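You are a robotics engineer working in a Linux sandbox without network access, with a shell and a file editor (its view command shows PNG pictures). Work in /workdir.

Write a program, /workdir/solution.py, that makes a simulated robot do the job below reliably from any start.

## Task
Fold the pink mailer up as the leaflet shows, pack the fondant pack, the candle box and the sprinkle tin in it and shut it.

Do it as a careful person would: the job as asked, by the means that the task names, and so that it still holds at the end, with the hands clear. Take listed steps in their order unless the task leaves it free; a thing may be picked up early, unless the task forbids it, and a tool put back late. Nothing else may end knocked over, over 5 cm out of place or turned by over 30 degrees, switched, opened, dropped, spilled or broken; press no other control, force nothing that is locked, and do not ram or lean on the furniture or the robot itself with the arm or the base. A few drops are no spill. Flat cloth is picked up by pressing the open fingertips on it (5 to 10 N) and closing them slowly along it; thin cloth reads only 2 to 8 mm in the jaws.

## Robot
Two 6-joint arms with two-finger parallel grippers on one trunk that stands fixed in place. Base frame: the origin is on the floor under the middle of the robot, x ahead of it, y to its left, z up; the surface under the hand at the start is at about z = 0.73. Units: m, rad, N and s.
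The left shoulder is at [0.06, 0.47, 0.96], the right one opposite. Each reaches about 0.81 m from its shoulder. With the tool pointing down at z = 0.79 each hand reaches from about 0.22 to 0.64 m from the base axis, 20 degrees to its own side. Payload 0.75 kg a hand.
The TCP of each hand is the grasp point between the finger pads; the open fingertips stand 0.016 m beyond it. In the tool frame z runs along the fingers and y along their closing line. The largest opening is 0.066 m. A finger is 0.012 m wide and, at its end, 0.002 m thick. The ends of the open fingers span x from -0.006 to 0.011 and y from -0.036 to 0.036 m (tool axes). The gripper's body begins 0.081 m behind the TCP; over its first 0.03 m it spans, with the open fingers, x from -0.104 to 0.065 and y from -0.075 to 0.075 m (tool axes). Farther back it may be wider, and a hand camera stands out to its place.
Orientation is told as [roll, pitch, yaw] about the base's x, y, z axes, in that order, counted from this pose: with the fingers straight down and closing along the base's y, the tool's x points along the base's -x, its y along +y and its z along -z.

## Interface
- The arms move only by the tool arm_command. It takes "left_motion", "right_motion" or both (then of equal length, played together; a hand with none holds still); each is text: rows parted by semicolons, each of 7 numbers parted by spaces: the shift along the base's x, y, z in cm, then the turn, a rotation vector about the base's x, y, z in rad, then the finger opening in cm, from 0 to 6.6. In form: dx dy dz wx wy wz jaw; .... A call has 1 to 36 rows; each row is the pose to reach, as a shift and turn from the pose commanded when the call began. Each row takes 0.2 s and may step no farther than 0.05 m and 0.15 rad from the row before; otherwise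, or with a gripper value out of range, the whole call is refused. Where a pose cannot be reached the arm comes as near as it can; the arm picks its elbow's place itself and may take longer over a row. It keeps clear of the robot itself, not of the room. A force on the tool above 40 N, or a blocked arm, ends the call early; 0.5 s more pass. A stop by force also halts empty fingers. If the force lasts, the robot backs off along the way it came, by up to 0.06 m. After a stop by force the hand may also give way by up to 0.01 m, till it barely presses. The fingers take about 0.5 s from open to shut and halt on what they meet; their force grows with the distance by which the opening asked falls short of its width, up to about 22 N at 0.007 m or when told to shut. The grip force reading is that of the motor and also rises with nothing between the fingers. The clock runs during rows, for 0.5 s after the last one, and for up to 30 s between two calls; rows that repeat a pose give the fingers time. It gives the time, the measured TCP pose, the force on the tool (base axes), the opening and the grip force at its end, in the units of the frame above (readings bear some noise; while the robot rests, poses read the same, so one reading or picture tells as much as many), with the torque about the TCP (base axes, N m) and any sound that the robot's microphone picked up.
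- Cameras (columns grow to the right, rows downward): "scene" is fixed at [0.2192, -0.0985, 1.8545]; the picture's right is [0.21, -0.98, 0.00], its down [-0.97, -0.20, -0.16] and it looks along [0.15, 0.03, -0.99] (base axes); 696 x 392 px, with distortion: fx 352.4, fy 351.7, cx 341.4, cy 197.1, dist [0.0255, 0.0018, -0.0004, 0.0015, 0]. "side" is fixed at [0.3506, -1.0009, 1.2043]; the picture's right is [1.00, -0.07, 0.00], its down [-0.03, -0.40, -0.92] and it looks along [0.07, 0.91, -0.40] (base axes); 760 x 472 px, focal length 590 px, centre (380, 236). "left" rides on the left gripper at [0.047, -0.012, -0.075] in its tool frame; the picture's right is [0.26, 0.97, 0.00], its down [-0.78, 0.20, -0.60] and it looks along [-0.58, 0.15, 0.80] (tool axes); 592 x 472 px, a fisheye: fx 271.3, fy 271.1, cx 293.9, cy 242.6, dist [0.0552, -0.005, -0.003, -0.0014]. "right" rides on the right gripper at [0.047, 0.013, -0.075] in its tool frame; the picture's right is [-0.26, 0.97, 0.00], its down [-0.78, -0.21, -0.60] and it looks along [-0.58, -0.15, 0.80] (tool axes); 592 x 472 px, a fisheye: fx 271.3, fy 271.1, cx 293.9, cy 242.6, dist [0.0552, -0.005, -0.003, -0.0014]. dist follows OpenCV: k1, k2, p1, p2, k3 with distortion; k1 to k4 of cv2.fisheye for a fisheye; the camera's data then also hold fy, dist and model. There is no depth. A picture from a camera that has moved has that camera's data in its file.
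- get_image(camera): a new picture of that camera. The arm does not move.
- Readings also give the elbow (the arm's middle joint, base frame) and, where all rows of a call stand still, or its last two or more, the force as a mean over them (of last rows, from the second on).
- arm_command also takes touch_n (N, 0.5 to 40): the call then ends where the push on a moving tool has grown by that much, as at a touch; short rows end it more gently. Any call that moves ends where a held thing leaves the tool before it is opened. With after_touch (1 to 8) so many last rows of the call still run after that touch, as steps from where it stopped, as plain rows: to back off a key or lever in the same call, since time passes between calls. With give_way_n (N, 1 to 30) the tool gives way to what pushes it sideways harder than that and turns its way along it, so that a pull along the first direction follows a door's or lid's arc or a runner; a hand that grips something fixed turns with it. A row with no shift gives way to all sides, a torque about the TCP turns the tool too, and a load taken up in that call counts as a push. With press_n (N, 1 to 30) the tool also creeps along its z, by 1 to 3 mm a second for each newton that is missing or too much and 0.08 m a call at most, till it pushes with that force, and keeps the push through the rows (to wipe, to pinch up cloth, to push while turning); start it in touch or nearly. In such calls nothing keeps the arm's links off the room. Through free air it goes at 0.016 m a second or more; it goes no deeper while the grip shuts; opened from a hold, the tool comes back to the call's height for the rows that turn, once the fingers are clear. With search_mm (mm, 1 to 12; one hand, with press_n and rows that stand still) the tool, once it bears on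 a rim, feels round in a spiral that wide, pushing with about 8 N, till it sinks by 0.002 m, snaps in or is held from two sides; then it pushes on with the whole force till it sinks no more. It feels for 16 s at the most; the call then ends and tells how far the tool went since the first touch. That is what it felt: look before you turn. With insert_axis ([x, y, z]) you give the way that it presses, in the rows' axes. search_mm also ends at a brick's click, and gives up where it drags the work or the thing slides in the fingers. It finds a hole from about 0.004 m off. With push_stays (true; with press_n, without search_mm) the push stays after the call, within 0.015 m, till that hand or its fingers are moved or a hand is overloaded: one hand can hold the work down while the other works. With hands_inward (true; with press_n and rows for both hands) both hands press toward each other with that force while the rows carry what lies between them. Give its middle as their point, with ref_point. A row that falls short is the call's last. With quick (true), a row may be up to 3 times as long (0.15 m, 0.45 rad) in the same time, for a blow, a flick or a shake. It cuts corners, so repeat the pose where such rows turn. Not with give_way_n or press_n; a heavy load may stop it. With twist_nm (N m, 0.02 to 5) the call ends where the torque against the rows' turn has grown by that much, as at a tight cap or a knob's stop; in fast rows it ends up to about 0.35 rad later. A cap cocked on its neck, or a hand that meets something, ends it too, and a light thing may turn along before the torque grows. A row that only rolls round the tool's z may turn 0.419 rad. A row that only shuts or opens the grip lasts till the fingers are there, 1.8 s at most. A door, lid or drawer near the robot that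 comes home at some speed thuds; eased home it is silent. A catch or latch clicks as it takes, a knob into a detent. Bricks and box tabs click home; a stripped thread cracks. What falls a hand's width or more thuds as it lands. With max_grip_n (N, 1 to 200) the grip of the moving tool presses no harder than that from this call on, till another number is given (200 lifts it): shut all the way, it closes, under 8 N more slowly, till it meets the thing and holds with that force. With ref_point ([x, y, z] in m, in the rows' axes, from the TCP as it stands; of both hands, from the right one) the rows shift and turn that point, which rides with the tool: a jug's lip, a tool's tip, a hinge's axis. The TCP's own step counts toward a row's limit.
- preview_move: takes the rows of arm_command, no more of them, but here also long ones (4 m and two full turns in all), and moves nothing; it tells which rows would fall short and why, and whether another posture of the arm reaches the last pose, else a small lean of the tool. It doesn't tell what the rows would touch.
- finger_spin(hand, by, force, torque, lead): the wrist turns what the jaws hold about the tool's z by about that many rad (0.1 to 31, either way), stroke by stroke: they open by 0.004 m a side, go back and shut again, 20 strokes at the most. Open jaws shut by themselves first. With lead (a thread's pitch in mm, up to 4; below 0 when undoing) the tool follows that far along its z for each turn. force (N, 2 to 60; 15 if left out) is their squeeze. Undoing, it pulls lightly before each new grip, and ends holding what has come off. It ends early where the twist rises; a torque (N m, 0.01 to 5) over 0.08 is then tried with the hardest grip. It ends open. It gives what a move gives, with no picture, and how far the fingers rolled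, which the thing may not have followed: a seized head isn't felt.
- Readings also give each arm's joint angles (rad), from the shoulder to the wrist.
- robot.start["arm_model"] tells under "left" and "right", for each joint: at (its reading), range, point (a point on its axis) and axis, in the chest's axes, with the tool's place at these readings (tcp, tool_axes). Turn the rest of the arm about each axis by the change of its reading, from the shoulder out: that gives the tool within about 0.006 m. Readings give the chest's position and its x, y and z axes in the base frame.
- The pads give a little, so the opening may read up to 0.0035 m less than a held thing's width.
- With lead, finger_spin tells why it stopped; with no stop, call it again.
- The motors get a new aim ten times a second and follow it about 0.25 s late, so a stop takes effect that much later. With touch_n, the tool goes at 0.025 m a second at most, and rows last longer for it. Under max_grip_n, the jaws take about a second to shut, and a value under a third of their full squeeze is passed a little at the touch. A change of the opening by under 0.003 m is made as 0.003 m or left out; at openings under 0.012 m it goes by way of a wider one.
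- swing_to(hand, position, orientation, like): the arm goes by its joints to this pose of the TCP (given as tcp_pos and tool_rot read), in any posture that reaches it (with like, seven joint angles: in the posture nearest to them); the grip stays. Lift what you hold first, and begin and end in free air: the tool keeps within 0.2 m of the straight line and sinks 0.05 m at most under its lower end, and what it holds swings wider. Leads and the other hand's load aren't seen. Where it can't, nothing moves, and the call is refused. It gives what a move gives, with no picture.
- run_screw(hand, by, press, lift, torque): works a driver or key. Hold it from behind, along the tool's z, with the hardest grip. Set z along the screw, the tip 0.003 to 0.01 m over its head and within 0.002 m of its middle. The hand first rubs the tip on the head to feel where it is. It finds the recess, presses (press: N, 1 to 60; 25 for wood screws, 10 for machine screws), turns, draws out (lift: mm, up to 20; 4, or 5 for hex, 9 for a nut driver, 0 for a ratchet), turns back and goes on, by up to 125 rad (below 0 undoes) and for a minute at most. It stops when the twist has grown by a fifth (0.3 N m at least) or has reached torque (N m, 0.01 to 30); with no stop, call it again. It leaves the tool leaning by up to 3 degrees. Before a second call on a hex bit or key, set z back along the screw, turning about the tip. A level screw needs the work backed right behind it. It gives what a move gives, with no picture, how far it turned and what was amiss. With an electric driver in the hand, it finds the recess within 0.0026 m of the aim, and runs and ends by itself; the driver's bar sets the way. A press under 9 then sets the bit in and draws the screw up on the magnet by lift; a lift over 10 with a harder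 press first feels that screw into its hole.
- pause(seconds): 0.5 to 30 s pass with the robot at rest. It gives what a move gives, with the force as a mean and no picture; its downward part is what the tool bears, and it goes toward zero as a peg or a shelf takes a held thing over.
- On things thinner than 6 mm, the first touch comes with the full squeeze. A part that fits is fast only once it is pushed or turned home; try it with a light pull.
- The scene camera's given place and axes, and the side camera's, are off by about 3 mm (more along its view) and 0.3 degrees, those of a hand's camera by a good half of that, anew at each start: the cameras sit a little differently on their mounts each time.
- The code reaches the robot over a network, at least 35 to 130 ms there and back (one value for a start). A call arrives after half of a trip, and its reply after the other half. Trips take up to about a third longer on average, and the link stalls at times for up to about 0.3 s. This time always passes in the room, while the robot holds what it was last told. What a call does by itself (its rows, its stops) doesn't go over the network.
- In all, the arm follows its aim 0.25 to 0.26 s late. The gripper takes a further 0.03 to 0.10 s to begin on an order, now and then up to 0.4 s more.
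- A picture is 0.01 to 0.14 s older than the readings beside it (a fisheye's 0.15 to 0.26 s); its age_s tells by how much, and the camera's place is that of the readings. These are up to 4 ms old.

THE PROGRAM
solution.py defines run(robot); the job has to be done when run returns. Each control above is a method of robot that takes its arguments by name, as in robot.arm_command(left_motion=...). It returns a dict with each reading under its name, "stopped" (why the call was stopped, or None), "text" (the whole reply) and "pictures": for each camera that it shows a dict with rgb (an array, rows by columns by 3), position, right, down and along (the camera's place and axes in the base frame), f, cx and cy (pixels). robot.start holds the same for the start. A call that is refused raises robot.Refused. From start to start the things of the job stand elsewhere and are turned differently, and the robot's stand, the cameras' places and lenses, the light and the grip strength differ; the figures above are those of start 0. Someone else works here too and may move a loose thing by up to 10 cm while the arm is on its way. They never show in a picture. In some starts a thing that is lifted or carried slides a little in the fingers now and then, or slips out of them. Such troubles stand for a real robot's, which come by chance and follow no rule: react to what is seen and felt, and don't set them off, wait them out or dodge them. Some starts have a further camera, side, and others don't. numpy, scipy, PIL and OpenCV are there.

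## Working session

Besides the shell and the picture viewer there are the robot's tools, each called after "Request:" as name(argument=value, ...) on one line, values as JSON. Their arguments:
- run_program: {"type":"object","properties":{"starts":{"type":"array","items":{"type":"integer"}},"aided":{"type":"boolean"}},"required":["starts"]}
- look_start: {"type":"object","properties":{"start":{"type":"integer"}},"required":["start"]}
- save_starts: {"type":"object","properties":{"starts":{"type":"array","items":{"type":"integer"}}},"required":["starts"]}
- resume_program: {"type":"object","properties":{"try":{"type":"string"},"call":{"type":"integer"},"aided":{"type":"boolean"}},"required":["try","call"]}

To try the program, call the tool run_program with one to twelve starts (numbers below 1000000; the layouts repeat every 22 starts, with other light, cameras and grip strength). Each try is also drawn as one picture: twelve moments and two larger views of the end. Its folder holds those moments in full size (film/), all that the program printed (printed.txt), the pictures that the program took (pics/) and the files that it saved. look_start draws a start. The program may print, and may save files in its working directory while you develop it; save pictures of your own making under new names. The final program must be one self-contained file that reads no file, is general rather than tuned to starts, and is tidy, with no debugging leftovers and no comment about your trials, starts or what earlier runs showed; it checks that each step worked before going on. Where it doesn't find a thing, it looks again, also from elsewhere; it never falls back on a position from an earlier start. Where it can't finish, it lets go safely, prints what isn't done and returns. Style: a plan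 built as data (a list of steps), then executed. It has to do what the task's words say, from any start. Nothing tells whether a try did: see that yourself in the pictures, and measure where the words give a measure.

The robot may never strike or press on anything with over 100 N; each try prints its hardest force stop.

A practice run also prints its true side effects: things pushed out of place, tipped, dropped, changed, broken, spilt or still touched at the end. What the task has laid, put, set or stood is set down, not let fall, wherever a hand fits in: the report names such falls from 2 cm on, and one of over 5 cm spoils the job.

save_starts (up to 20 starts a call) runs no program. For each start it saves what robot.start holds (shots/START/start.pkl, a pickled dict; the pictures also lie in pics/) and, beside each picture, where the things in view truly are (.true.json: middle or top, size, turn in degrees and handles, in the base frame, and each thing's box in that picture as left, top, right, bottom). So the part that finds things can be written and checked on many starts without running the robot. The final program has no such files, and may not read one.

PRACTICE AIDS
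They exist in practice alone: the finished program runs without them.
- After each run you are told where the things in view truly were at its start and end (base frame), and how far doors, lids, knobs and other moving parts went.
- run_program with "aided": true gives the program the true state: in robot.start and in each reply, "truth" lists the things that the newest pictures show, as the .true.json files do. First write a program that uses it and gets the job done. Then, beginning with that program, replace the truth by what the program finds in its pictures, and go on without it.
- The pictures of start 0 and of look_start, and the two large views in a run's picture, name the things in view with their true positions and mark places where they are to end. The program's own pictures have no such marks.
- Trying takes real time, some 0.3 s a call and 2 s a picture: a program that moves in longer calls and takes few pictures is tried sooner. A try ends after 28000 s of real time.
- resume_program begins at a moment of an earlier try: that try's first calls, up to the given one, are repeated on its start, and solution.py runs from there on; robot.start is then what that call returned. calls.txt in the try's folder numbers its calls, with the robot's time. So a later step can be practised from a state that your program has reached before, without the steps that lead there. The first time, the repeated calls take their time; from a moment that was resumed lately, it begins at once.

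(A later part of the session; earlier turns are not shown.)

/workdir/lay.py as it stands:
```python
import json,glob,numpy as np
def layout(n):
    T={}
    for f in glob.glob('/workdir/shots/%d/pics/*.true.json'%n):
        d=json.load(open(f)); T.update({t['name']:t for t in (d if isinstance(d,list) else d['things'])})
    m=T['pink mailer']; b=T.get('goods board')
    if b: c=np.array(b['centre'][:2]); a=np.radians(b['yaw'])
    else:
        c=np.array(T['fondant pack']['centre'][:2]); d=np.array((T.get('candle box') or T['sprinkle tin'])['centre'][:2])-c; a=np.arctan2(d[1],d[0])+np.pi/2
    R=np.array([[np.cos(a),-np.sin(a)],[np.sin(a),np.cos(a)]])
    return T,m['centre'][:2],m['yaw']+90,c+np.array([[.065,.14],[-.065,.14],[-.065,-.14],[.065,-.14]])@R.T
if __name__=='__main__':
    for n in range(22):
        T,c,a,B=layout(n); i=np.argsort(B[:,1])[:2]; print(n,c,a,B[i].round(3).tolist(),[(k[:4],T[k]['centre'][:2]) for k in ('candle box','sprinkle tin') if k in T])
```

```bash
cd /workdir && cat src/p2.py
```

```text
# ---------------------------------------------------------------- seeing

class View:
    """One picture, with what is needed to match the blank to it."""

    def __init__(self, camera, picture, arm=None):
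        self.camera, self.picture, self.rgb = camera, picture, picture['rgb']
        self.rot = nearest_rotation([picture[key] for key in ('right', 'down', 'along')])
        self.position = np.array(picture['position'], float)
        self.chain = arm and arm.chain
        if arm:                                 # a hand's camera is kept in the tool frame
            self.q = arm.q.copy()
            self.rot, self.position = arm.rot.T @ self.rot, arm.rot.T @ (self.position - arm.tcp)
        colour = cv2.GaussianBlur(self.rgb.astype(np.float32), (0, 0), 0.7) + 4
        self.light = colour.mean(2)
        self.hue, self.saturation, _ = cv2.split(cv2.cvtColor(colour - 4, cv2.COLOR_RGB2HSV))
        self.pinkness = (colour[..., 0] + colour[..., 2] - 2 * colour[..., 1]) / (3 * self.light)
        pink = (self.pinkness > 0.09) & (self.light > 60)
        level = np.percentile(self.light[pink], 75) if pink.sum() > 200 else 150
        dark = cv2.morphologyEx((self.light < 0.42 * level).astype(np.uint8), cv2.MORPH_OPEN, np.ones((7, 7), np.uint8))
        self.hidden = cv2.dilate(dark, np.ones((5, 5), np.uint8))

    @cached_property
    def borders(self):
        """Rays across each place where pink ends in the picture, from 3.5 pixels inside to 3.5 outside."""
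        slope = np.dstack([cv2.Sobel(self.pinkness, -1, *order) for order in ((1, 0), (0, 1))])
        ridge = cv2.Canny(*(1000 * slope).astype(np.int16).transpose(2, 0, 1).copy(), 100, 100, L2gradient=True)
        rows, columns = (a[::4] for a in np.nonzero(ridge))
        out = -slope[rows, columns] / np.linalg.norm(slope[rows, columns], axis=1, keepdims=True)
        line = np.c_[columns, rows] + np.linspace(-3.5, 3.5, 6)[:, None, None] * out
        pink, hidden = self.sample(self.pinkness, line, 0), self.sample(self.hidden, line, 1)
        return self.rays(line[:, (pink[1] > 0.07) & (pink[1] - pink[4] > 0.05) & ~hidden.any(0)])

    def pixels(self, local):
        """Where points given in the camera's frame show."""
        p = self.picture
        x, y, z = np.moveaxis(local, -1, 0)
        if p.get('model') == 'fisheye':
            r = np.hypot(x, y) + 1e-12
            angle = np.arctan2(r, z)
            scale = angle * np.polyval([*p['dist'][::-1], 1], np.minimum(angle, 1.3) ** 2) / r
            a, b = scale * x, scale * y
        else:
            a, b = x / z, y / z
            if 'dist' in p:
                k1, k2, p1, p2, k3 = p['dist']
                r2 = a * a + b * b
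                scale = np.polyval([k3, k2, k1, 1], r2)
                a, b = (a * scale + 2 * p1 * a * b + p2 * (r2 + 2 * a * a),
                        b * scale + p1 * (r2 + 2 * b * b) + 2 * p2 * a * b)
        return np.stack([p['f'] * a + p['cx'], p.get('fy', p['f']) * b + p['cy']], -1)

    def rays(self, pixels):
        """The unit rays through pixels, in the camera's frame."""
        p = self.picture
        guess = (pixels - (p['cx'], p['cy'])) / p['f']
        for _ in range(6):
            r = np.linalg.norm(guess, axis=-1, keepdims=True) + 1e-12
            angle = r if p.get('model') == 'fisheye' else np.arctan(r)
            rays = np.concatenate([guess / r * np.sin(angle), np.cos(angle)], -1)
            guess = guess + 0.9 * (pixels - self.pixels(rays)) / p['f']
        return rays

    def sample(self, image, pixels, outside):
        return map_coordinates(image, [pixels[..., 1], pixels[..., 0]], order=1, cval=outside, output=np.float32)


class Fit(namedtuple('Fit', 'hits misses')):
    """How many of the outline's points that should show in the pictures do, and how many don't."""

    @property
    def good(self):
        return self.misses < max(0.25 * self.hits, 15)


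class Tracker:
    """A Kalman filter over the blank's state, the arms' joint offsets and the cameras' mounting errors."""

    def __init__(self):
        n = BLANK.size
        self.offsets = {'left': slice(n, n + 6), 'right': slice(n + 6, n + 12)}
        self.mounts = {name: slice(n + 12 + 6 * k, n + 18 + 6 * k) for k, name in enumerate((*HANDS, 'scene'))}
        self.x = np.zeros(n + 30)
        self.x[2] = TABLE + HALF
        self.cov = np.diag(np.r_[.02, .02, 2e-4, .1, 2e-3, 2e-3, [3e-3] * (n - 6), ([.015] * 3 + [.04] * 3) * 2,
                                 ([.0015] * 3 + [.003] * 3) * 2, [.003, .003, .006], [.005] * 3] ** 2)

    def angle(self, panel):
        return self.x[BLANK.index[panel]] / DEG

    def doubt(self, panel):
        return math.sqrt(self.cov[BLANK.index[panel], BLANK.index[panel]]) / DEG

    def reset(self, i, value, spread):
        self.x[i], self.cov[i], self.cov[:, i] = value, 0, 0
        self.cov[i, i] = spread ** 2

    def expect(self, panel, degrees, spread):
        self.reset(BLANK.index[panel], degrees * DEG, spread * DEG)

    def loosen(self, shift=0.0, yaw=0.0, panels=(), degrees=0.0):
        """Allows for the blank's having slid, turned or bent by about that much."""
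        self.cov[[0, 1, 3], [0, 1, 3]] += vec(shift, shift, yaw * DEG) ** 2
        for panel, i in BLANK.index.items():
            self.cov[i, i] += ((degrees if panel in panels else 1) * DEG) ** 2

    def arm_moved(self, hand):
        self.cov[self.offsets[hand], self.offsets[hand]] += np.eye(6) * 0.003 ** 2

    def calibrate(self, view):
        """Finds how a hand's camera is mounted, from the outline of the open fingers."""
        def shown(places, error):
            return view.pixels((places - view.position - error[:3]) @ from_rotvec(error[3:]) @ view.rot)

        edges = [((-.0009, .0325, .0152), (.01, 0, 0)), ((-.0009, .0325, .0152), (-.0031, 0, -.018)),
                 ((.0091, .0336, .0152), (.0039, .0059, -.017))]
        corner, way = (np.repeat(np.r_[a, np.multiply(a, (1, -1, 1))], 4, 0) for a in zip(*edges))
        points = corner + way * np.tile([.2, .4, .6, .8], 6)[:, None]
        middle = np.sign(points) * (0, .034, 0) + (.005, 0, .008)
        mount = self.mounts[view.camera]
        error, prior = np.zeros(6), np.linalg.inv(self.cov[mount, mount])
        for span in (14, 14, 8, 4, 3):
            pixels = shown(points, error)
            normal = (shown(points + 0.01 * way, error) - pixels)[:, ::-1] * (1, -1)
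            normal *= (np.sign(np.sum(normal * (pixels - shown(middle, error)), 1)) / np.linalg.norm(normal, axis=1))[:, None]
            jac = np.stack([np.sum(normal * (shown(points, error + d) - pixels), 1) for d in 1e-5 * np.eye(6)], 1) / 1e-5
            steps = np.arange(-span, span, 0.25)
            light = view.sample(view.light, pixels[:, None] + steps[:, None] * normal[:, None], 0)
            rise = light[:, 6:] - light[:, :-6]
            off = steps[3:-3][rise.argmax(1)]
            weight = (rise.max(1) > 15) / (1 + (3 * off / span) ** 2)
            info = prior + jac.T * weight @ jac
            error += np.linalg.solve(info, jac.T @ (weight * off) - prior @ error)
        self.x[mount], self.cov[mount, mount] = error, np.linalg.inv(info)

    def touch(self, arm, point, height):
        """Takes in that a point of the tool is at this height."""
        tcp, rot, jac = arm.chain.jacobian(arm.q + arm.offsets)
        row = np.zeros(len(self.x))
        row[self.offsets[arm.name]] = jac[2] + np.cross(rot @ point, W) @ jac[3:]
        gain = self.cov @ row / (row @ self.cov @ row + 0.0004 ** 2)
        self.x += gain * (height - (tcp + rot @ point)[2])
        self.cov -= np.outer(gain, row @ self.cov)

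    def camera(self, view, x=None):
        """The camera's true axes and place, and the twist that each state variable gives it."""
        x = self.x if x is None else x
        twists, origin, frame = np.zeros((len(x), 6)), ZERO, np.eye(3)
        if view.chain:
            origin, frame, points, axes = view.chain.joints(view.q + x[self.offsets[view.camera]])
            twists[self.offsets[view.camera]] = np.c_[axes, np.cross(points, axes)]
        error = x[self.mounts[view.camera]]
        position = origin + frame @ (view.position + error[:3])
        twists[self.mounts[view.camera]] = np.block([[0 * frame, frame.T], [frame.T, np.cross(position, frame.T)]])
        return frame @ from_rotvec(error[3:]) @ view.rot, position, twists

    def outline(self, view, x):
        """The pixels where pink should end, the outward direction there, and how the state moves them along it."""
        rots, shifts, twists = BLANK.place(x)
        cam, origin, cam_twists = self.camera(view, x)
        rot = rots[BLANK.owner]
        points = np.einsum('nij,nj->ni', rot, BLANK.points) + shifts[BLANK.owner]
        outward, face = np.einsum('nij,nj->ni', rot, BLANK.outward), rot[:, :, 2]
        points += face * HALF * np.sign(np.sum(face * (origin - points), 1))[:, None]
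        local = (points - origin) @ cam
        pixels = view.pixels(local)
        slope = np.stack([view.pixels(local + 1e-5 * axis) - pixels for axis in cam], -1) / 1e-5
        along = np.einsum('nij,nj->ni', slope, np.cross(face, outward))
        normal = along[:, ::-1] * (1, -1) / np.linalg.norm(along, axis=1, keepdims=True)
        normal *= np.sign(np.einsum('ni,nij,nj->n', normal, slope, outward))[:, None]
        size = view.rgb.shape[1::-1]
        ids = np.flatnonzero((local[:, 2] > 0.02) & np.all((pixels > 4) & (pixels < np.array(size) - 5), 1))
        probes = np.concatenate([pixels[ids] + k * normal[ids] for k in (-2.5, -0.4, 1, 2.5)])
        depth, pink = (a.reshape(4, -1) for a in BLANK.cast(rots, shifts, origin, view.rays(probes) @ cam.T))
        in_sight = depth[1] > np.linalg.norm(local[ids], axis=1) - 0.008
        ids = ids[in_sight & pink[0] & pink[1] & ~pink[2] & ~pink[3]]
        gradient = np.einsum('ni,nij->nj', normal[ids], slope[ids])
        lever = np.c_[np.cross(points[ids], gradient), gradient]
        jac = -lever @ cam_twists.T
        jac[:, :BLANK.size] = lever @ twists.T * BLANK.moved_by[BLANK.owner[ids]]
        return pixels[ids], normal[ids], jac

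    def match(self, view, x, share):
        """Seeks the edge of the pink near each outline pixel: how far off it is, and how far it was sought."""
        pixels, normal, jac = self.outline(view, x)
        span = np.clip(2.5 * share * np.sqrt(np.sum(jac @ self.cov * jac, 1)), 3, 40)
        steps = np.arange(-2 * int(span.max(initial=3)) - 4, 2 * int(span.max(initial=3)) + 5) / 2
        line = pixels[:, None] + steps[:, None] * normal[:, None]
        pink, hidden = view.sample(view.pinkness, line, 0), view.sample(view.hidden, line, 1) > 0
        drop, steep = pink[:, :-8] - pink[:, 8:], pink[:, 3:-5] - pink[:, 5:-3]
        steps = steps[4:-4]
        good = (drop > 0.05) & (pink[:, :-8] > 0.07) & ~hidden[:, :-8] & ~hidden[:, 8:] & (abs(steps) <= span[:, None])
        score = good * (drop + 2 * steep) * (1 - 0.3 * (steps / span[:, None]) ** 2)
        shown = ~hidden[:, hidden.shape[1] // 2]
        return np.where(score.max(1) > 0, steps[score.argmax(1)], np.nan), span, jac, shown

    def update(self, *views):
        """Fits the state to pictures."""
        prior, x = np.linalg.inv(self.cov), self.x.copy()
        for share in (1, 0.7, 0.5, 0.3, 0.2, 0.1, 0.05, 0):
            off, span, jac, shown = (np.concatenate(a) for a in zip(*(self.match(v, x, share) for v in views)))
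            found = ~np.isnan(off)
            step = np.zeros(len(x))
            for _ in range(4):
                scale = span[found] / 3
                weight = 1 / (1 + ((off[found] - jac[found] @ step) / scale) ** 2) ** 2 / (4 * scale)
                info = prior + jac[found].T * weight @ jac[found]
                step = np.linalg.solve(info, jac[found].T @ (weight * off[found]) + prior @ (self.x - x))
            x += step
        self.x, self.cov = x, np.linalg.inv(info)
        return Fit(np.sum(shown & (abs(off) < 1.6)), np.sum(shown & ~(abs(off) < 1.6)))

    def explained(self, view):
        """How many of the places where pink ends in a picture the state accounts for."""
        cam, origin, _ = self.camera(view)
        pink = BLANK.cast(*BLANK.place(self.x)[:2], origin, view.borders.reshape(-1, 3) @ cam.T)[1].reshape(6, -1)
        return np.sum(np.any(pink[:-1] & ~pink[1:], 0))

    def choose(self, views, guesses):
        """Fits the state from several guesses, each a change to the tracker. Keeps the first unless another is plainly better."""
        before, tried = (self.x, self.cov), []
        for guess in guesses:
            self.x, self.cov = (a.copy() for a in before)
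            guess()
            fit = self.update(*views)
            tried.append((sum(map(self.explained, views)) - fit.misses + 18 * (not tried), fit, self.x, self.cov))
        _, fit, self.x, self.cov = max(tried, key=lambda t: t[0])
        return fit

    def search(self, view, swing=45):
        """Finds the blank anywhere on the table, folded as it is known to be and turned by up to swing degrees."""
        cam, origin, _ = self.camera(view)
        cell = 0.005
        grid = np.stack(np.meshgrid(np.arange(-.15, .95, cell), np.arange(-.85, .55, cell), [TABLE], indexing='ij'), -1)[:, :, 0]
        pixels = view.pixels((grid - origin) @ cam)
        vote = np.where(view.sample(view.pinkness, pixels, 0) > 0.06, 1, -1) * (view.sample(view.hidden, pixels, 1) == 0)
        best = (-np.inf, None)
        for yaw in self.x[3] + np.arange(-swing, swing + 1, 3) * DEG:
            x = self.x.copy()
            x[3] = yaw
            rots, shifts, _ = BLANK.place(x)
            shape = np.zeros((141, 141), np.uint8)
            for (_, _, _, outline), rot, shift in zip(BLANK.panels.values(), rots, shifts):
                rays = np.array(outline) @ rot[:, :2].T + shift - origin
                flat = (origin + rays * (TABLE - origin[2]) / rays[:, 2:] - x[:3])[:, 1::-1]
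                cv2.fillConvexPoly(shape, np.round(flat / cell + 70).astype(np.int32), 1)
            rim = cv2.dilate(shape, np.ones((9, 9), np.uint8))
            scores = cv2.matchTemplate(vote.astype(np.float32), 2 * shape.astype(np.float32) - rim, cv2.TM_CCORR) / rim.sum()
            row, column = np.unravel_index(scores.argmax(), scores.shape)
            best = max(best, (scores.max(), (*grid[row + 70, column + 70, :2], yaw)))
        for i, value, spread in zip((0, 1, 3), best[1], (0.01, 0.01, 4 * DEG)):
            self.reset(i, value, spread)

    def patch(self, view, good, top):
        """The points on the table, taken at this height, that show in a good's colour."""
        cam, origin, _ = self.camera(view)
        coloured = (view.hue > good.hues[0]) & (view.hue < good.hues[1]) & (view.saturation > good.saturation) & (view.light > 35)
        rays = view.rays(np.argwhere(coloured)[:, ::-1].astype(float)) @ cam.T
        rays = rays[rays[:, 2] < -0.4]
        points = (origin + rays * (top - origin[2]) / rays[:, 2:])[:, :2]
        return points[(points[:, 0] > 0.12) & (points[:, 0] < 0.72)]

    def sight(self, view, good, top):
        """Seeks a good whose top is at this height. Gives its place (x, y, yaw), if it shows whole."""
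        origin, points = self.camera(view)[1], self.patch(view, good, top)
        if len(points) < 25:
            return None
        some = points[::1 + len(points) // 400]
        middle = some[np.sum(np.linalg.norm(some[:, None] - some, axis=2) < 0.04, 1).argmax()]
        for radius in (0.08, 0.065, np.hypot(good.length, good.width) / 2 + 0.008):
            near = points[np.linalg.norm(points - middle, axis=1) < radius]
            middle = np.percentile(near, (3, 97), axis=0).mean(0)
        angles = np.arange(72) * 5 * DEG
        normals = np.c_[np.cos(angles), np.sin(angles)]
        extent = np.percentile(near @ normals.T, 99.7, axis=0)
        shrink, basis, fits = GOODS_HEIGHT / (origin[2] - top + GOODS_HEIGHT), np.c_[normals, np.ones(72)], []
        for yaw in np.arange(180) * DEG:
            shape = good.length / 2 * abs(np.cos(angles - yaw)) + good.width / 2 * abs(np.sin(angles - yaw))
            if good.length == good.width:
                shape = np.full(72, good.width / 2)
            sides = shrink * np.maximum(0, normals @ (origin[:2] - middle) - shape)
            (x, y, bias), misfit = np.linalg.lstsq(basis, extent - shape - sides, rcond=None)[:2]
            fits.append((math.sqrt(misfit[0] / 72), abs(bias), x, y, yaw))
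        misfit, bias, *place = min(fits)
        self.last = misfit, bias  # DEV
        return np.array(place) if misfit < 0.0023 and bias < 0.005 else None
```

```bash
cd /workdir; cat chk.py; cat c3.py; cat sm.py; ls runs | tail -20
```

```text
"""design checker: ideal execution with clearance checks.  from chk import *; j=Check(cx,cy,a); j.step(); j.report()"""
import pickle,types,sys,os
from scipy.spatial import cKDTree
for f in ('p1','p2','p3','p4','p5'): exec(compile(open('/workdir/src/%s.py'%f).read(),f,'exec'))
np.set_printoptions(precision=2,suppress=True,linewidth=200)
def _box(x,y,z,d=0.008):
    g=[np.linspace(a,b,max(2,int(abs(b-a)/d)+1)) for a,b in (x,y,z)]; P=np.stack(np.meshgrid(*g,indexing='ij'),-1); m=np.ones(P.shape[:3],bool); m[1:-1,1:-1,1:-1]=0; return P[m]
PARTS={'rail':_box((-.03,.03),(-.075,.075),(-.111,-.081)),'d405':_box((-.104,-.03),(-.025,.025),(-.13,-.081)),'eye':_box((.03,.065),(-.03,.03),(-.10,-.062)),'wrist':_box((-.03,.03),(-.04,.04),(-.22,-.111))}
def cloud(gap):
    P=[];L=[]
    for s in (1,-1):
        for d in np.arange(0,0.098,0.004):
            e=min(d,.06); t=.002+e*.38
            q=[(x,s*(gap/2+y),.016-d) for x in np.linspace(-.001-min(d*.14+max(0,d-.04)*.5,.025),.0085+e*.31,3+int(d/.008)) for y in (0,t)]; P+=q; L+=['tip' if d<.025 else 'finger']*len(q)
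    for k,v in PARTS.items(): P+=list(v); L+=[k]*len(v)
    return np.array(P),np.array(L)
CL={}
TAGS={}
class Stub:
    def __init__(s): s.start=pickle.load(open('/workdir/shots/0/start.pkl','rb'))
class CRig(Rig):
    def call(s,*a,**k): return {'text':'','stopped':None}
    def where(s,h): return s.goal(h)
    def view(s,c): return None
    def travel(s,h,goal):
        arm=s.arms[h]; q=arm.chain.posture(goal.tip-goal.rot@TIP,goal.rot); f=sys._getframe()
        while f.f_code.co_name in ('travel','park'): f=f.f_back
        if q is not None and os.environ.get('T'):
            r=Room(s,h,max(arm.jaw,goal.jaw)); c=r.clearances(arm.aim)*1000,r.clearances(q)*1000; N=BLANK.names+['table','plate','sl','sr','far']+['good']*len(s.obstacles)+['mate']
            if min(map(min,c))<16: print('      travel %s:%d %s from %.0f %s to %.0f %s'%(f.f_code.co_name,f.f_lineno,h[0],c[0].min(),N[c[0].argmin()],c[1].min(),N[c[1].argmin()]))
        Rig.travel(s,h,goal)
    def anchor(s,*a): pass
    def swing(s,h,o,like): s.arms[h].q=s.arms[h].aim
    def move(s,hand,goals,pace=0.04,stay=0,free=False,**o):
        arm=s.arms[hand]; last=s.goal(hand); f=sys._getframe()
        while f.f_code.co_name in ('move','go','travel','shift','<lambda>','let_go','park'): f=f.f_back
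        key='%s:%d %s'%(f.f_code.co_name,f.f_lineno,hand[0]); x=s.tracker.x; self_x=x.copy()
        for g in goals:
            sh,an=apart(last,g); n=math.ceil(max(sh/.015,an/.2,.5)); x0=x.copy(); tag=TAGS.get(id(g.tip),(None,{}))[1]
            for k,p in enumerate(between(last,g,n)):
                for nm,d in tag.items(): i=BLANK.index[nm]; x[i]=x0[i]+(d*DEG-x0[i])*(k+1)/n
                q0=arm.aim; arm.next_order(p); arm.q=arm.aim; arm.gap=arm.jaw; s.job.examine(key,hand,p,tag,abs(arm.aim-q0).max())
            last=g
        return ''
class Check(Job):
    def __init__(s,cx,cy,a,**ang):
        Job.__init__(s,Stub()); s.rig.__class__=CRig; s.rig.job=s; s.quick=False; s.tracker.x[[0,1,3]]=cx,cy,a*DEG; s.bad={}; s.set(**ang)
        for h,arm in s.rig.arms.items(): p=PARKED[h]; arm.q=arm.aim=arm.chain.posture(p.tip-p.rot@TIP,p.rot)
    def set(s,**ang):
        for k,d in ang.items(): s.tracker.expect(k.replace('_',' '),d,1)
    def tag(s,p,**folds): p=p._replace(tip=p.tip.copy()); TAGS[id(p.tip)]=(p,{k.replace('_',' '):v for k,v in folds.items()}); return p
    def placed(s,p,place=None):
        q=Job.placed(s,p,place)
        if id(p.tip) in TAGS: TAGS[id(q.tip)]=(q,TAGS[id(p.tip)][1])
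        return q
    def look(s,*c): return Fit(50,0)
    def find_mailer(s,*a): pass
    def find_goods(s,*n): s.note_obstacles()
    def sight(s,view,name): return s.goods[name]
    def has_load(s): return True
    def shows_in_box(s,name,camera,rest):
        if camera!='scene': v=s.free_spot(GOODS[name])[0]; s.packed[name]=v-.023,v+.023,rest+.017; s.note_obstacles()
        return name in s.packed
    def carry(s,place):
        s.quick,q=True,s.quick; Job.carry(s,place); s.quick=q
    def measure(s,panels,*state):
        for p,d in zip(panels,state): s.tracker.expect(p,d,1)
        if os.environ.get('S'): s.surround()
        return vec(*state)
    def wait(s,t): s.rig.clicks+=2
    def pts(s,h):
        arm=s.rig.arms[h]; k=round(arm.jaw*200)
        if k not in CL: CL[k]=cloud(k/200)
        p,R,J,_=arm.chain.joints(arm.aim); return CL[k][0]@R.T+p,CL[k][1],np.linspace(J[2],J[4],14),J
    def examine(s,key,h,p,tag,dq):
        b=s.bad.setdefault(key,{}); at=(' @%d'%list(tag.values())[0]) if tag else ''
        def note(k,v):
            if v<b.get(k,(9e9,))[0]: b[k]=(v,at)
        arm=s.rig.arms[h]; q=arm.aim; P,L,F,J=s.pts(h); r=np.linalg.norm(J[4]-J[1]); e=np.linalg.norm(s.rig.goal(h).tip-p.tip)
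        if r>.595 or e>1e-3: note('REACH',-(r+e)*1000)
        m=np.minimum(q-arm.chain.limits[:,0],arm.chain.limits[:,1]-q)
        if m.min()<.1: note('LIMIT%d'%m.argmin(),m.min()/DEG)
        if abs(q[4])<.25: note('q5',abs(q[4])/DEG)
        d=np.linalg.norm(np.maximum(np.c_[P[:,0]-.18,np.abs(P[:,2]-.803)-.03],0),axis=1)
        if d.min()<.012: note('plate-'+L[d.argmin()],d.min()*1000)
        body=(L!='tip')&(L!='finger'); d=P[body,2].min()-TABLE
        if d<.012: note('table',d*1000)
        for nm,(gx,gy,ga) in s.goods.items():
            if nm in s.packed: continue
            pl=block(vec(gx,gy,TABLE),(GOODS[nm].length/2,GOODS[nm].width/2,.025),ga); d=(P@pl[:,:3].T-pl[:,3]).max(1)
            if d.min()<.012 and not key.startswith(('pick','pack','set_down')) or d.min()<.002 and L[d.argmin()]!='tip': note(nm[:4]+'/'+L[d.argmin()],d.min()*1000)
        if s.board is not None and not key.startswith('pick'):
            pl=block(vec(*s.board[:2],TABLE),BOARD,s.board[2]); d=(P@pl[:,:3].T-pl[:,3]).max(1)
            if d.min()<.008: note('board/'+L[d.argmin()],d.min()*1000)
        if s.quick: return
        P2,L2,F2,_=s.pts(other(h)); T=cKDTree(P); d,i=T.query(P2,distance_upper_bound=.02)
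        if d.min()<.015: note('hands %s-%s'%(L[i[d.argmin()]],L2[d.argmin()]),d.min()*1000)
        d=min(T.query(F2)[0].min(),cKDTree(P2).query(F)[0].min())-.035
        if d<.015: note('forearm',d*1000)
        rots,shifts,_=BLANK.place(s.tracker.x); PP=np.vstack([P,F]); LL=np.r_[L,['forearm']*len(F)]; pad=(LL=='forearm')*.035
        for nm,pl,R,t in zip(BLANK.names,BLANK.planes,rots,shifts):
            d=(((PP-t)@R)@pl[:,:3].T-pl[:,3]).max(1)-pad; flat=abs(R[2,2])>.99 and t[2]<.74
            d[(LL=='tip')&(flat or any(nm==k or k in nm or (k=='back' and nm in('lid','tuck')) or k[:5] in('left ','right') and k.split()[1] in('inner','outer') and nm.split()[-1] in('inner','outer','top') for k in tag))]=1
            if d.min()<(.02 if LL[d.argmin()]=="forearm" else .006): note('%s/%s'%(nm,LL[d.argmin()]),d.min()*1000)
    def report(s):
        for k,b in s.bad.items():
            if b: print('  ',k,'; '.join('%s %.0f%s'%(n,v,at) for n,(v,at) in b.items()))
        s.bad={}
"""whole plan on a layout, ideal execution"""
from chk import *
import lay,time,os
def make(n):
    T,c,a,B=lay.layout(n); j=Check(*c,a)
    for g in GOODS:
        if g in T: j.goods[g]=vec(*T[g]['centre'][:2],T[g].get('yaw',0)*DEG)
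    j.board=vec(*B.mean(0),math.atan2(*(B[0]-B[1])[::-1])); j.note_obstacles()
    def sight(v,g,top): return j.placed(pose(ZERO,W,U)).tip
    j.tracker.sight=sight
    return j
if __name__=='__main__':
  for n in map(int,sys.argv[2:]):
    j=make(n); j.quick=sys.argv[1]=='q'; f=Foreman(j); print('#',n,j.place*(1,1,1/DEG),list(k[:4] for k in j.goods)); st=None
    for step in PLAN[1:int(os.environ.get('N',99))]:
        if step.arguments and step.work is Job.pack and step.arguments[0] not in j.goods: continue
        try: f.do(step)
        except Failed as e: print('  FAILED',step.name,e)
        if f.stand[0]!=st: st=f.stand[0]; print(' >',st,(f.stand[1]*(1000,1000,1/DEG)).round(),'gap %.0f'%(1000*f.gap_to_board(j.place)))
        j.report()
"""compact summary of runs: sm.py PREFIX [first step [last]]"""
import sys,glob,re
lo=int(sys.argv[2]) if len(sys.argv)>2 else 0; hi=int(sys.argv[3]) if len(sys.argv)>3 else 99
for d in sorted(glob.glob('/workdir/runs/%s*'%sys.argv[1])):
    print('#',d.split('/')[-1]); k=0; out=[]
    for l in open(d+'/log.txt'):
        if 'stops so far' in l: continue
        l=re.sub(r'\(the readings are.*?one\)?','',l)
        m=re.match(r'== s(\d+) t=(\d+) (\d+)?',l)
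        if m:
            k=int(m[3]) if m[3] else k
            if lo<=k<=hi: out.append('\n%s s%s:'%(m[3] or 'end',m[1]))
        elif lo<=k<=hi: out.append(re.sub(r'\s+',' ',l).replace('TRUE@wait','W').replace('TRUE@probe','P').replace('TRUE','T').replace('measure','m').replace('array','').replace('.,',',').replace('. ',' ').replace('0.','.').strip()+';')
    print(' '.join(out).strip())
052_start2
052_start21
052_start3
052_start6
053_start2
054_start6
055_start6
056_start6
057_start0
057_start1
057_start13
057_start16
057_start19
057_start2
057_start21
057_start3
057_start4
057_start5
057_start7
057_start9
```

```bash
cd /workdir && cp -r src src_ctx10 && python3 sm.py 057_start3 | head -60; python3 sm.py 057_start7 9 11 | cut -c1-900; cat tr.py
```

```text
# 057_start3
0 s0: T (.361 -.303 7); 
1 s13: swivel; T (.343 -.295 -1); drag [ 352 -27.]; W (.346 -.276 -1) back=58 lbe=5; m@59 back 23/24; T back=24 lbe=1; 
2 s60: W back=139 lid=8 lbe=-6; m@76 back 79/78; T back=78 lid=1 lbe=-1; 
3 s77: drag [ 399 -27.]; drag [ 399 -27.]; W (.399 -.276 -1) front=5 back=73; m@130 front 6/5; FAILED@130 the card is not bent far enough []; 
3 s132: W (.402 -.277 0) front=79; m@149 front 44/44; T front=44; 
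4 s150: W front=143 lfe=-15 rfe=-15; m@166 front 85/84; T front=84 lfe=-1 rfe=-1; 
5 s167: W back=58 rbe=156; m@183 rbe 93/92; T rbe=92; 
6 s184: W front=70 rfe=161; m@195 rfe 93/96; T rfe=96; 
7 s196: carry [ 400 -270 35.]; T (.382 -.282 34) front=85; W rt=14 ri=39; m@233 ri 17/17; T rt=-1 ri=17; 
8 s234: W ro=79 rt=8 ri=32; m@245 ro 42/42 rt 1/1 ri 21/20; T ro=42 rt=1 ri=20; 
9 s246: m@258 back 91/90; P (.378 -.282 33) back=90 ro=90 rt=51 ri=36; W rfe=89 ro=86 rt=78 ri=51; m@272 ro 45/45 rt 50/45 ri 22/28; T ro=45 rt=45 ri=28; 
10 s273: P (.378 -.283 33 tilt 1) ro=90 rt=69 ri=111; TEXT 280 heard: click, click; P (.380 -.282 35) rt=80 ri=100; m@290 ro 89/90 rt 84/80 ri 96/99; 
11 s291: carry [ 360 -210 193.]; T (.354 -.215 192); W lbe=154 rt=95 ri=85; m@322 lbe 94/91; T lbe=91; 
12 s323: W lfe=165; m@334 lfe 99/98; T lfe=98; 
13 s335: W (.353 -.209 193) lt=24 li=21; m@353 lt -3/11 li 21/9; T lt=11 li=9; 
14 s354: look r@356 102/16 lt -3/11 li 22/9; W lo=84 lt=19 li=16; m@365 lt -3/11 li 23/9; T lo=45 lt=11 li=9; 
15 s366: look r@368 67/10 lt -2/11 li 23/9; P lo=90 lt=60 li=18; W front=89 lt=98; m@380 lo 49/50 lt 47/57 li 21/9; T lo=50 lt=57 li=9; 
16 s381: look r@383 82/4 lt 48/57 li 20/9; P (.352 -.207 192 tilt 1) lfe=90 lo=90 lt=70 li=111; P (.352 -.207 193) lt=74 li=106; TEXT 394 heard: click, click; P lt=82 li=97; m@402 lo 89/90 lt 76/82 li 104/97; 
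17 s403: carry [ 335 -110 28.]; T (.324 -.111 -80); sight fond s [5.3 2.1 2 ]; sight fond l [4.3 1.3 0 ]; sight fond l None; P fond IN[ 11 -28 12.] yaw 0 tilt 1; 
18 s437: sight cand s [6.2 3.9 1 ]; sight cand l [3.6 5.6 1 ]; sight cand l [2.4 5.9 0 ]; P cand IN[ 8 34 13.] yaw 0 tilt 0; 
19 s459: sight spri s [ 4.8 .8 -86 ]; sight spri l [ 1.9 -.5 -86 ]; sight spri l None; P spri IN[19 5 29.] yaw -1 tilt 0; 
20 s481: carry [ 335 -175 353.]; T (.330 -.178 -7) cand IN[ 6 33 11.] yaw 0 tilt 0 fond IN[ 11 -30 11.] yaw 0 tilt 0 spri IN[18 5 28.] yaw -1 tilt 0; W (.330 -.180 -7 tilt 1) tuck=141 lw=-16 spri IN[18 4 3.] yaw -1 tilt 1; m@510 tuck 83/82; T (.330 -.180 -7) lw=-5; 
21 s511: W lid=-4 tuck=82 lw=160; m@521 lw 95/95; T lw=95; 
22 s522: W (.329 -.183 -7) rw=165 cand IN[ 6 34 11.] yaw 1 tilt 0 fond IN[ 10 -29 11.] yaw 1 tilt 0; m@538 rw 94/98; T rw=98; 
23 s539: P lid=45 tuck=114; P lid=67 spri IN[18 4 28.] yaw -1 tilt 0; W lid=91 tuck=88; m@558 lid 102/91; 
24 s559: undone []; 
end s577:
# 057_start7
9 s261: m@274 back 90/90; P back=90 ro=90 rt=57 ri=33; W rfe=89 rt=89 ri=38; m@289 ro 47/47 rt 49/52 ri 22/20; T ro=47 rt=52 ri=20; 
10 s290: P (.391 -.272 35 tilt 1) rbe=90 ro=90 rt=70 ri=110; P (.392 -.272 36) rt=80 ri=100; m@313 ro 89/90 rt 84/80 ri 96/99; FAILED@313 the tabs of the right wall did not click home ['roll_wall_over:1366']; 
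10 s315: P (.392 -.272 35 tilt 1) front=88; P (.393 -.272 36); P rt=84 ri=95; m@337 ro 88/90 rt 84/86 ri 96/94; FAILED@337 the tabs of the right wall did not click home ['roll_wall_over:1366']; 
10 s339: P (.391 -.272 35 tilt 1); P (.393 -.272 36); m@361 ro 89/90 rt 84/86 ri 96/94; FAILED@361 the tabs of the right wall did not click home ['roll_wall_over:1366']; 
10 s382: m@391 back 90/90; FORCE 398 [([ 1, -4, 8.]), ([-12, -2, 36.])]; m@414 ro 89/90 rt 84/86 ri 96/94; FAILED@414 the tabs of the right wall did not click home ['roll_wall_over:1366']; 
10 s416: m@438 ro 89/90 rt 84/85 ri 96/94; FAILED@438 the tabs of the right wall did not click home ['roll_wall_over:1366']; 
10 s440: P (.394 -.272 36 tilt 1); P (.395 -.272 37); m@462 ro 89/90 rt 84/85 ri 96/95; FAILED@462 the tabs of the right wall did not click home ['roll_wall_over:1366']; 
10 s483: m@492 back 90/90; m@515 ro 89/90 rt 84/84 ri 96/95; FAILED@515 the tabs of the right wall did not click home ['roll_wall_over:1366']; undone ['roll the right wall over', 'fold the left back ear in', 'fold the left front ear in', 'lift the left edge', 'raise the left wall', 'bend its top', 'roll the left wall over', 'pack the fondant pack', 'pack the candle box', 'pack the sprinkle tin', 'fold the tuck flap', 'fold the left wing', 'fold the right wing', 'shut the lid', 'see that it stays shut']; 
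end s528:
"""tr.py RUN step hand : tip of a hand in the (tracked) mailer frame for the calls of a step (first try); optional call range"""
import sys,re,glob,pickle
from off import *
exec(open('/workdir/src/p3.py').read())
def rows(d,step,hand,rng=None):
    T=pickle.load(open(d+'/trace.pkl','rb')); model=pickle.load(open(sorted(glob.glob(d+'/s*.pkl'))[0],'rb'))['model']; ch=Chain(model[hand],vec(0,0,.96)); t=Tracker()
    marks=[(int(a),int(b) if b else 99) for a,b in re.findall(r'== s(\d+) t=\d+ (\d+)?',open(d+'/log.txt').read())]+[(9999,99)]
    k=[i for i,m in enumerate(marks) if m[1]==step]
    if not k: return
    lo,hi=rng or (marks[k[0]][0],marks[k[0]+1][0])
    for r in T:
        if lo<r['n']<=hi:
            x=r['x']; R=turn(W,-x[3]); o=[]
            for q in (r[hand]['q'],r[hand]['aim']):
                p,rot=ch.forward(q+x[t.offsets[hand]]); o.append(R@(p+rot@TIP-vec(x[0],x[1],TABLE))*1000)
            yield r['n'],o[0],o[0]-o[1],R@r[hand]['push'],R@r[hand]['force'],r[hand]['gap']*1000
if __name__=='__main__':
    for d in sorted(glob.glob('/workdir/runs/%s'%sys.argv[1])):
        print('#',d[-12:]); last=None
        for n,p,e,push,f,gap in rows(d,int(sys.argv[2]),sys.argv[3],tuple(map(int,sys.argv[4:6]))):
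            if last is None or abs(p-last).max()>.8: print(' ',n,p.round(),'err',e,'push',push.round(),'F',f.round(),'gap %.0f'%gap); last=p
```

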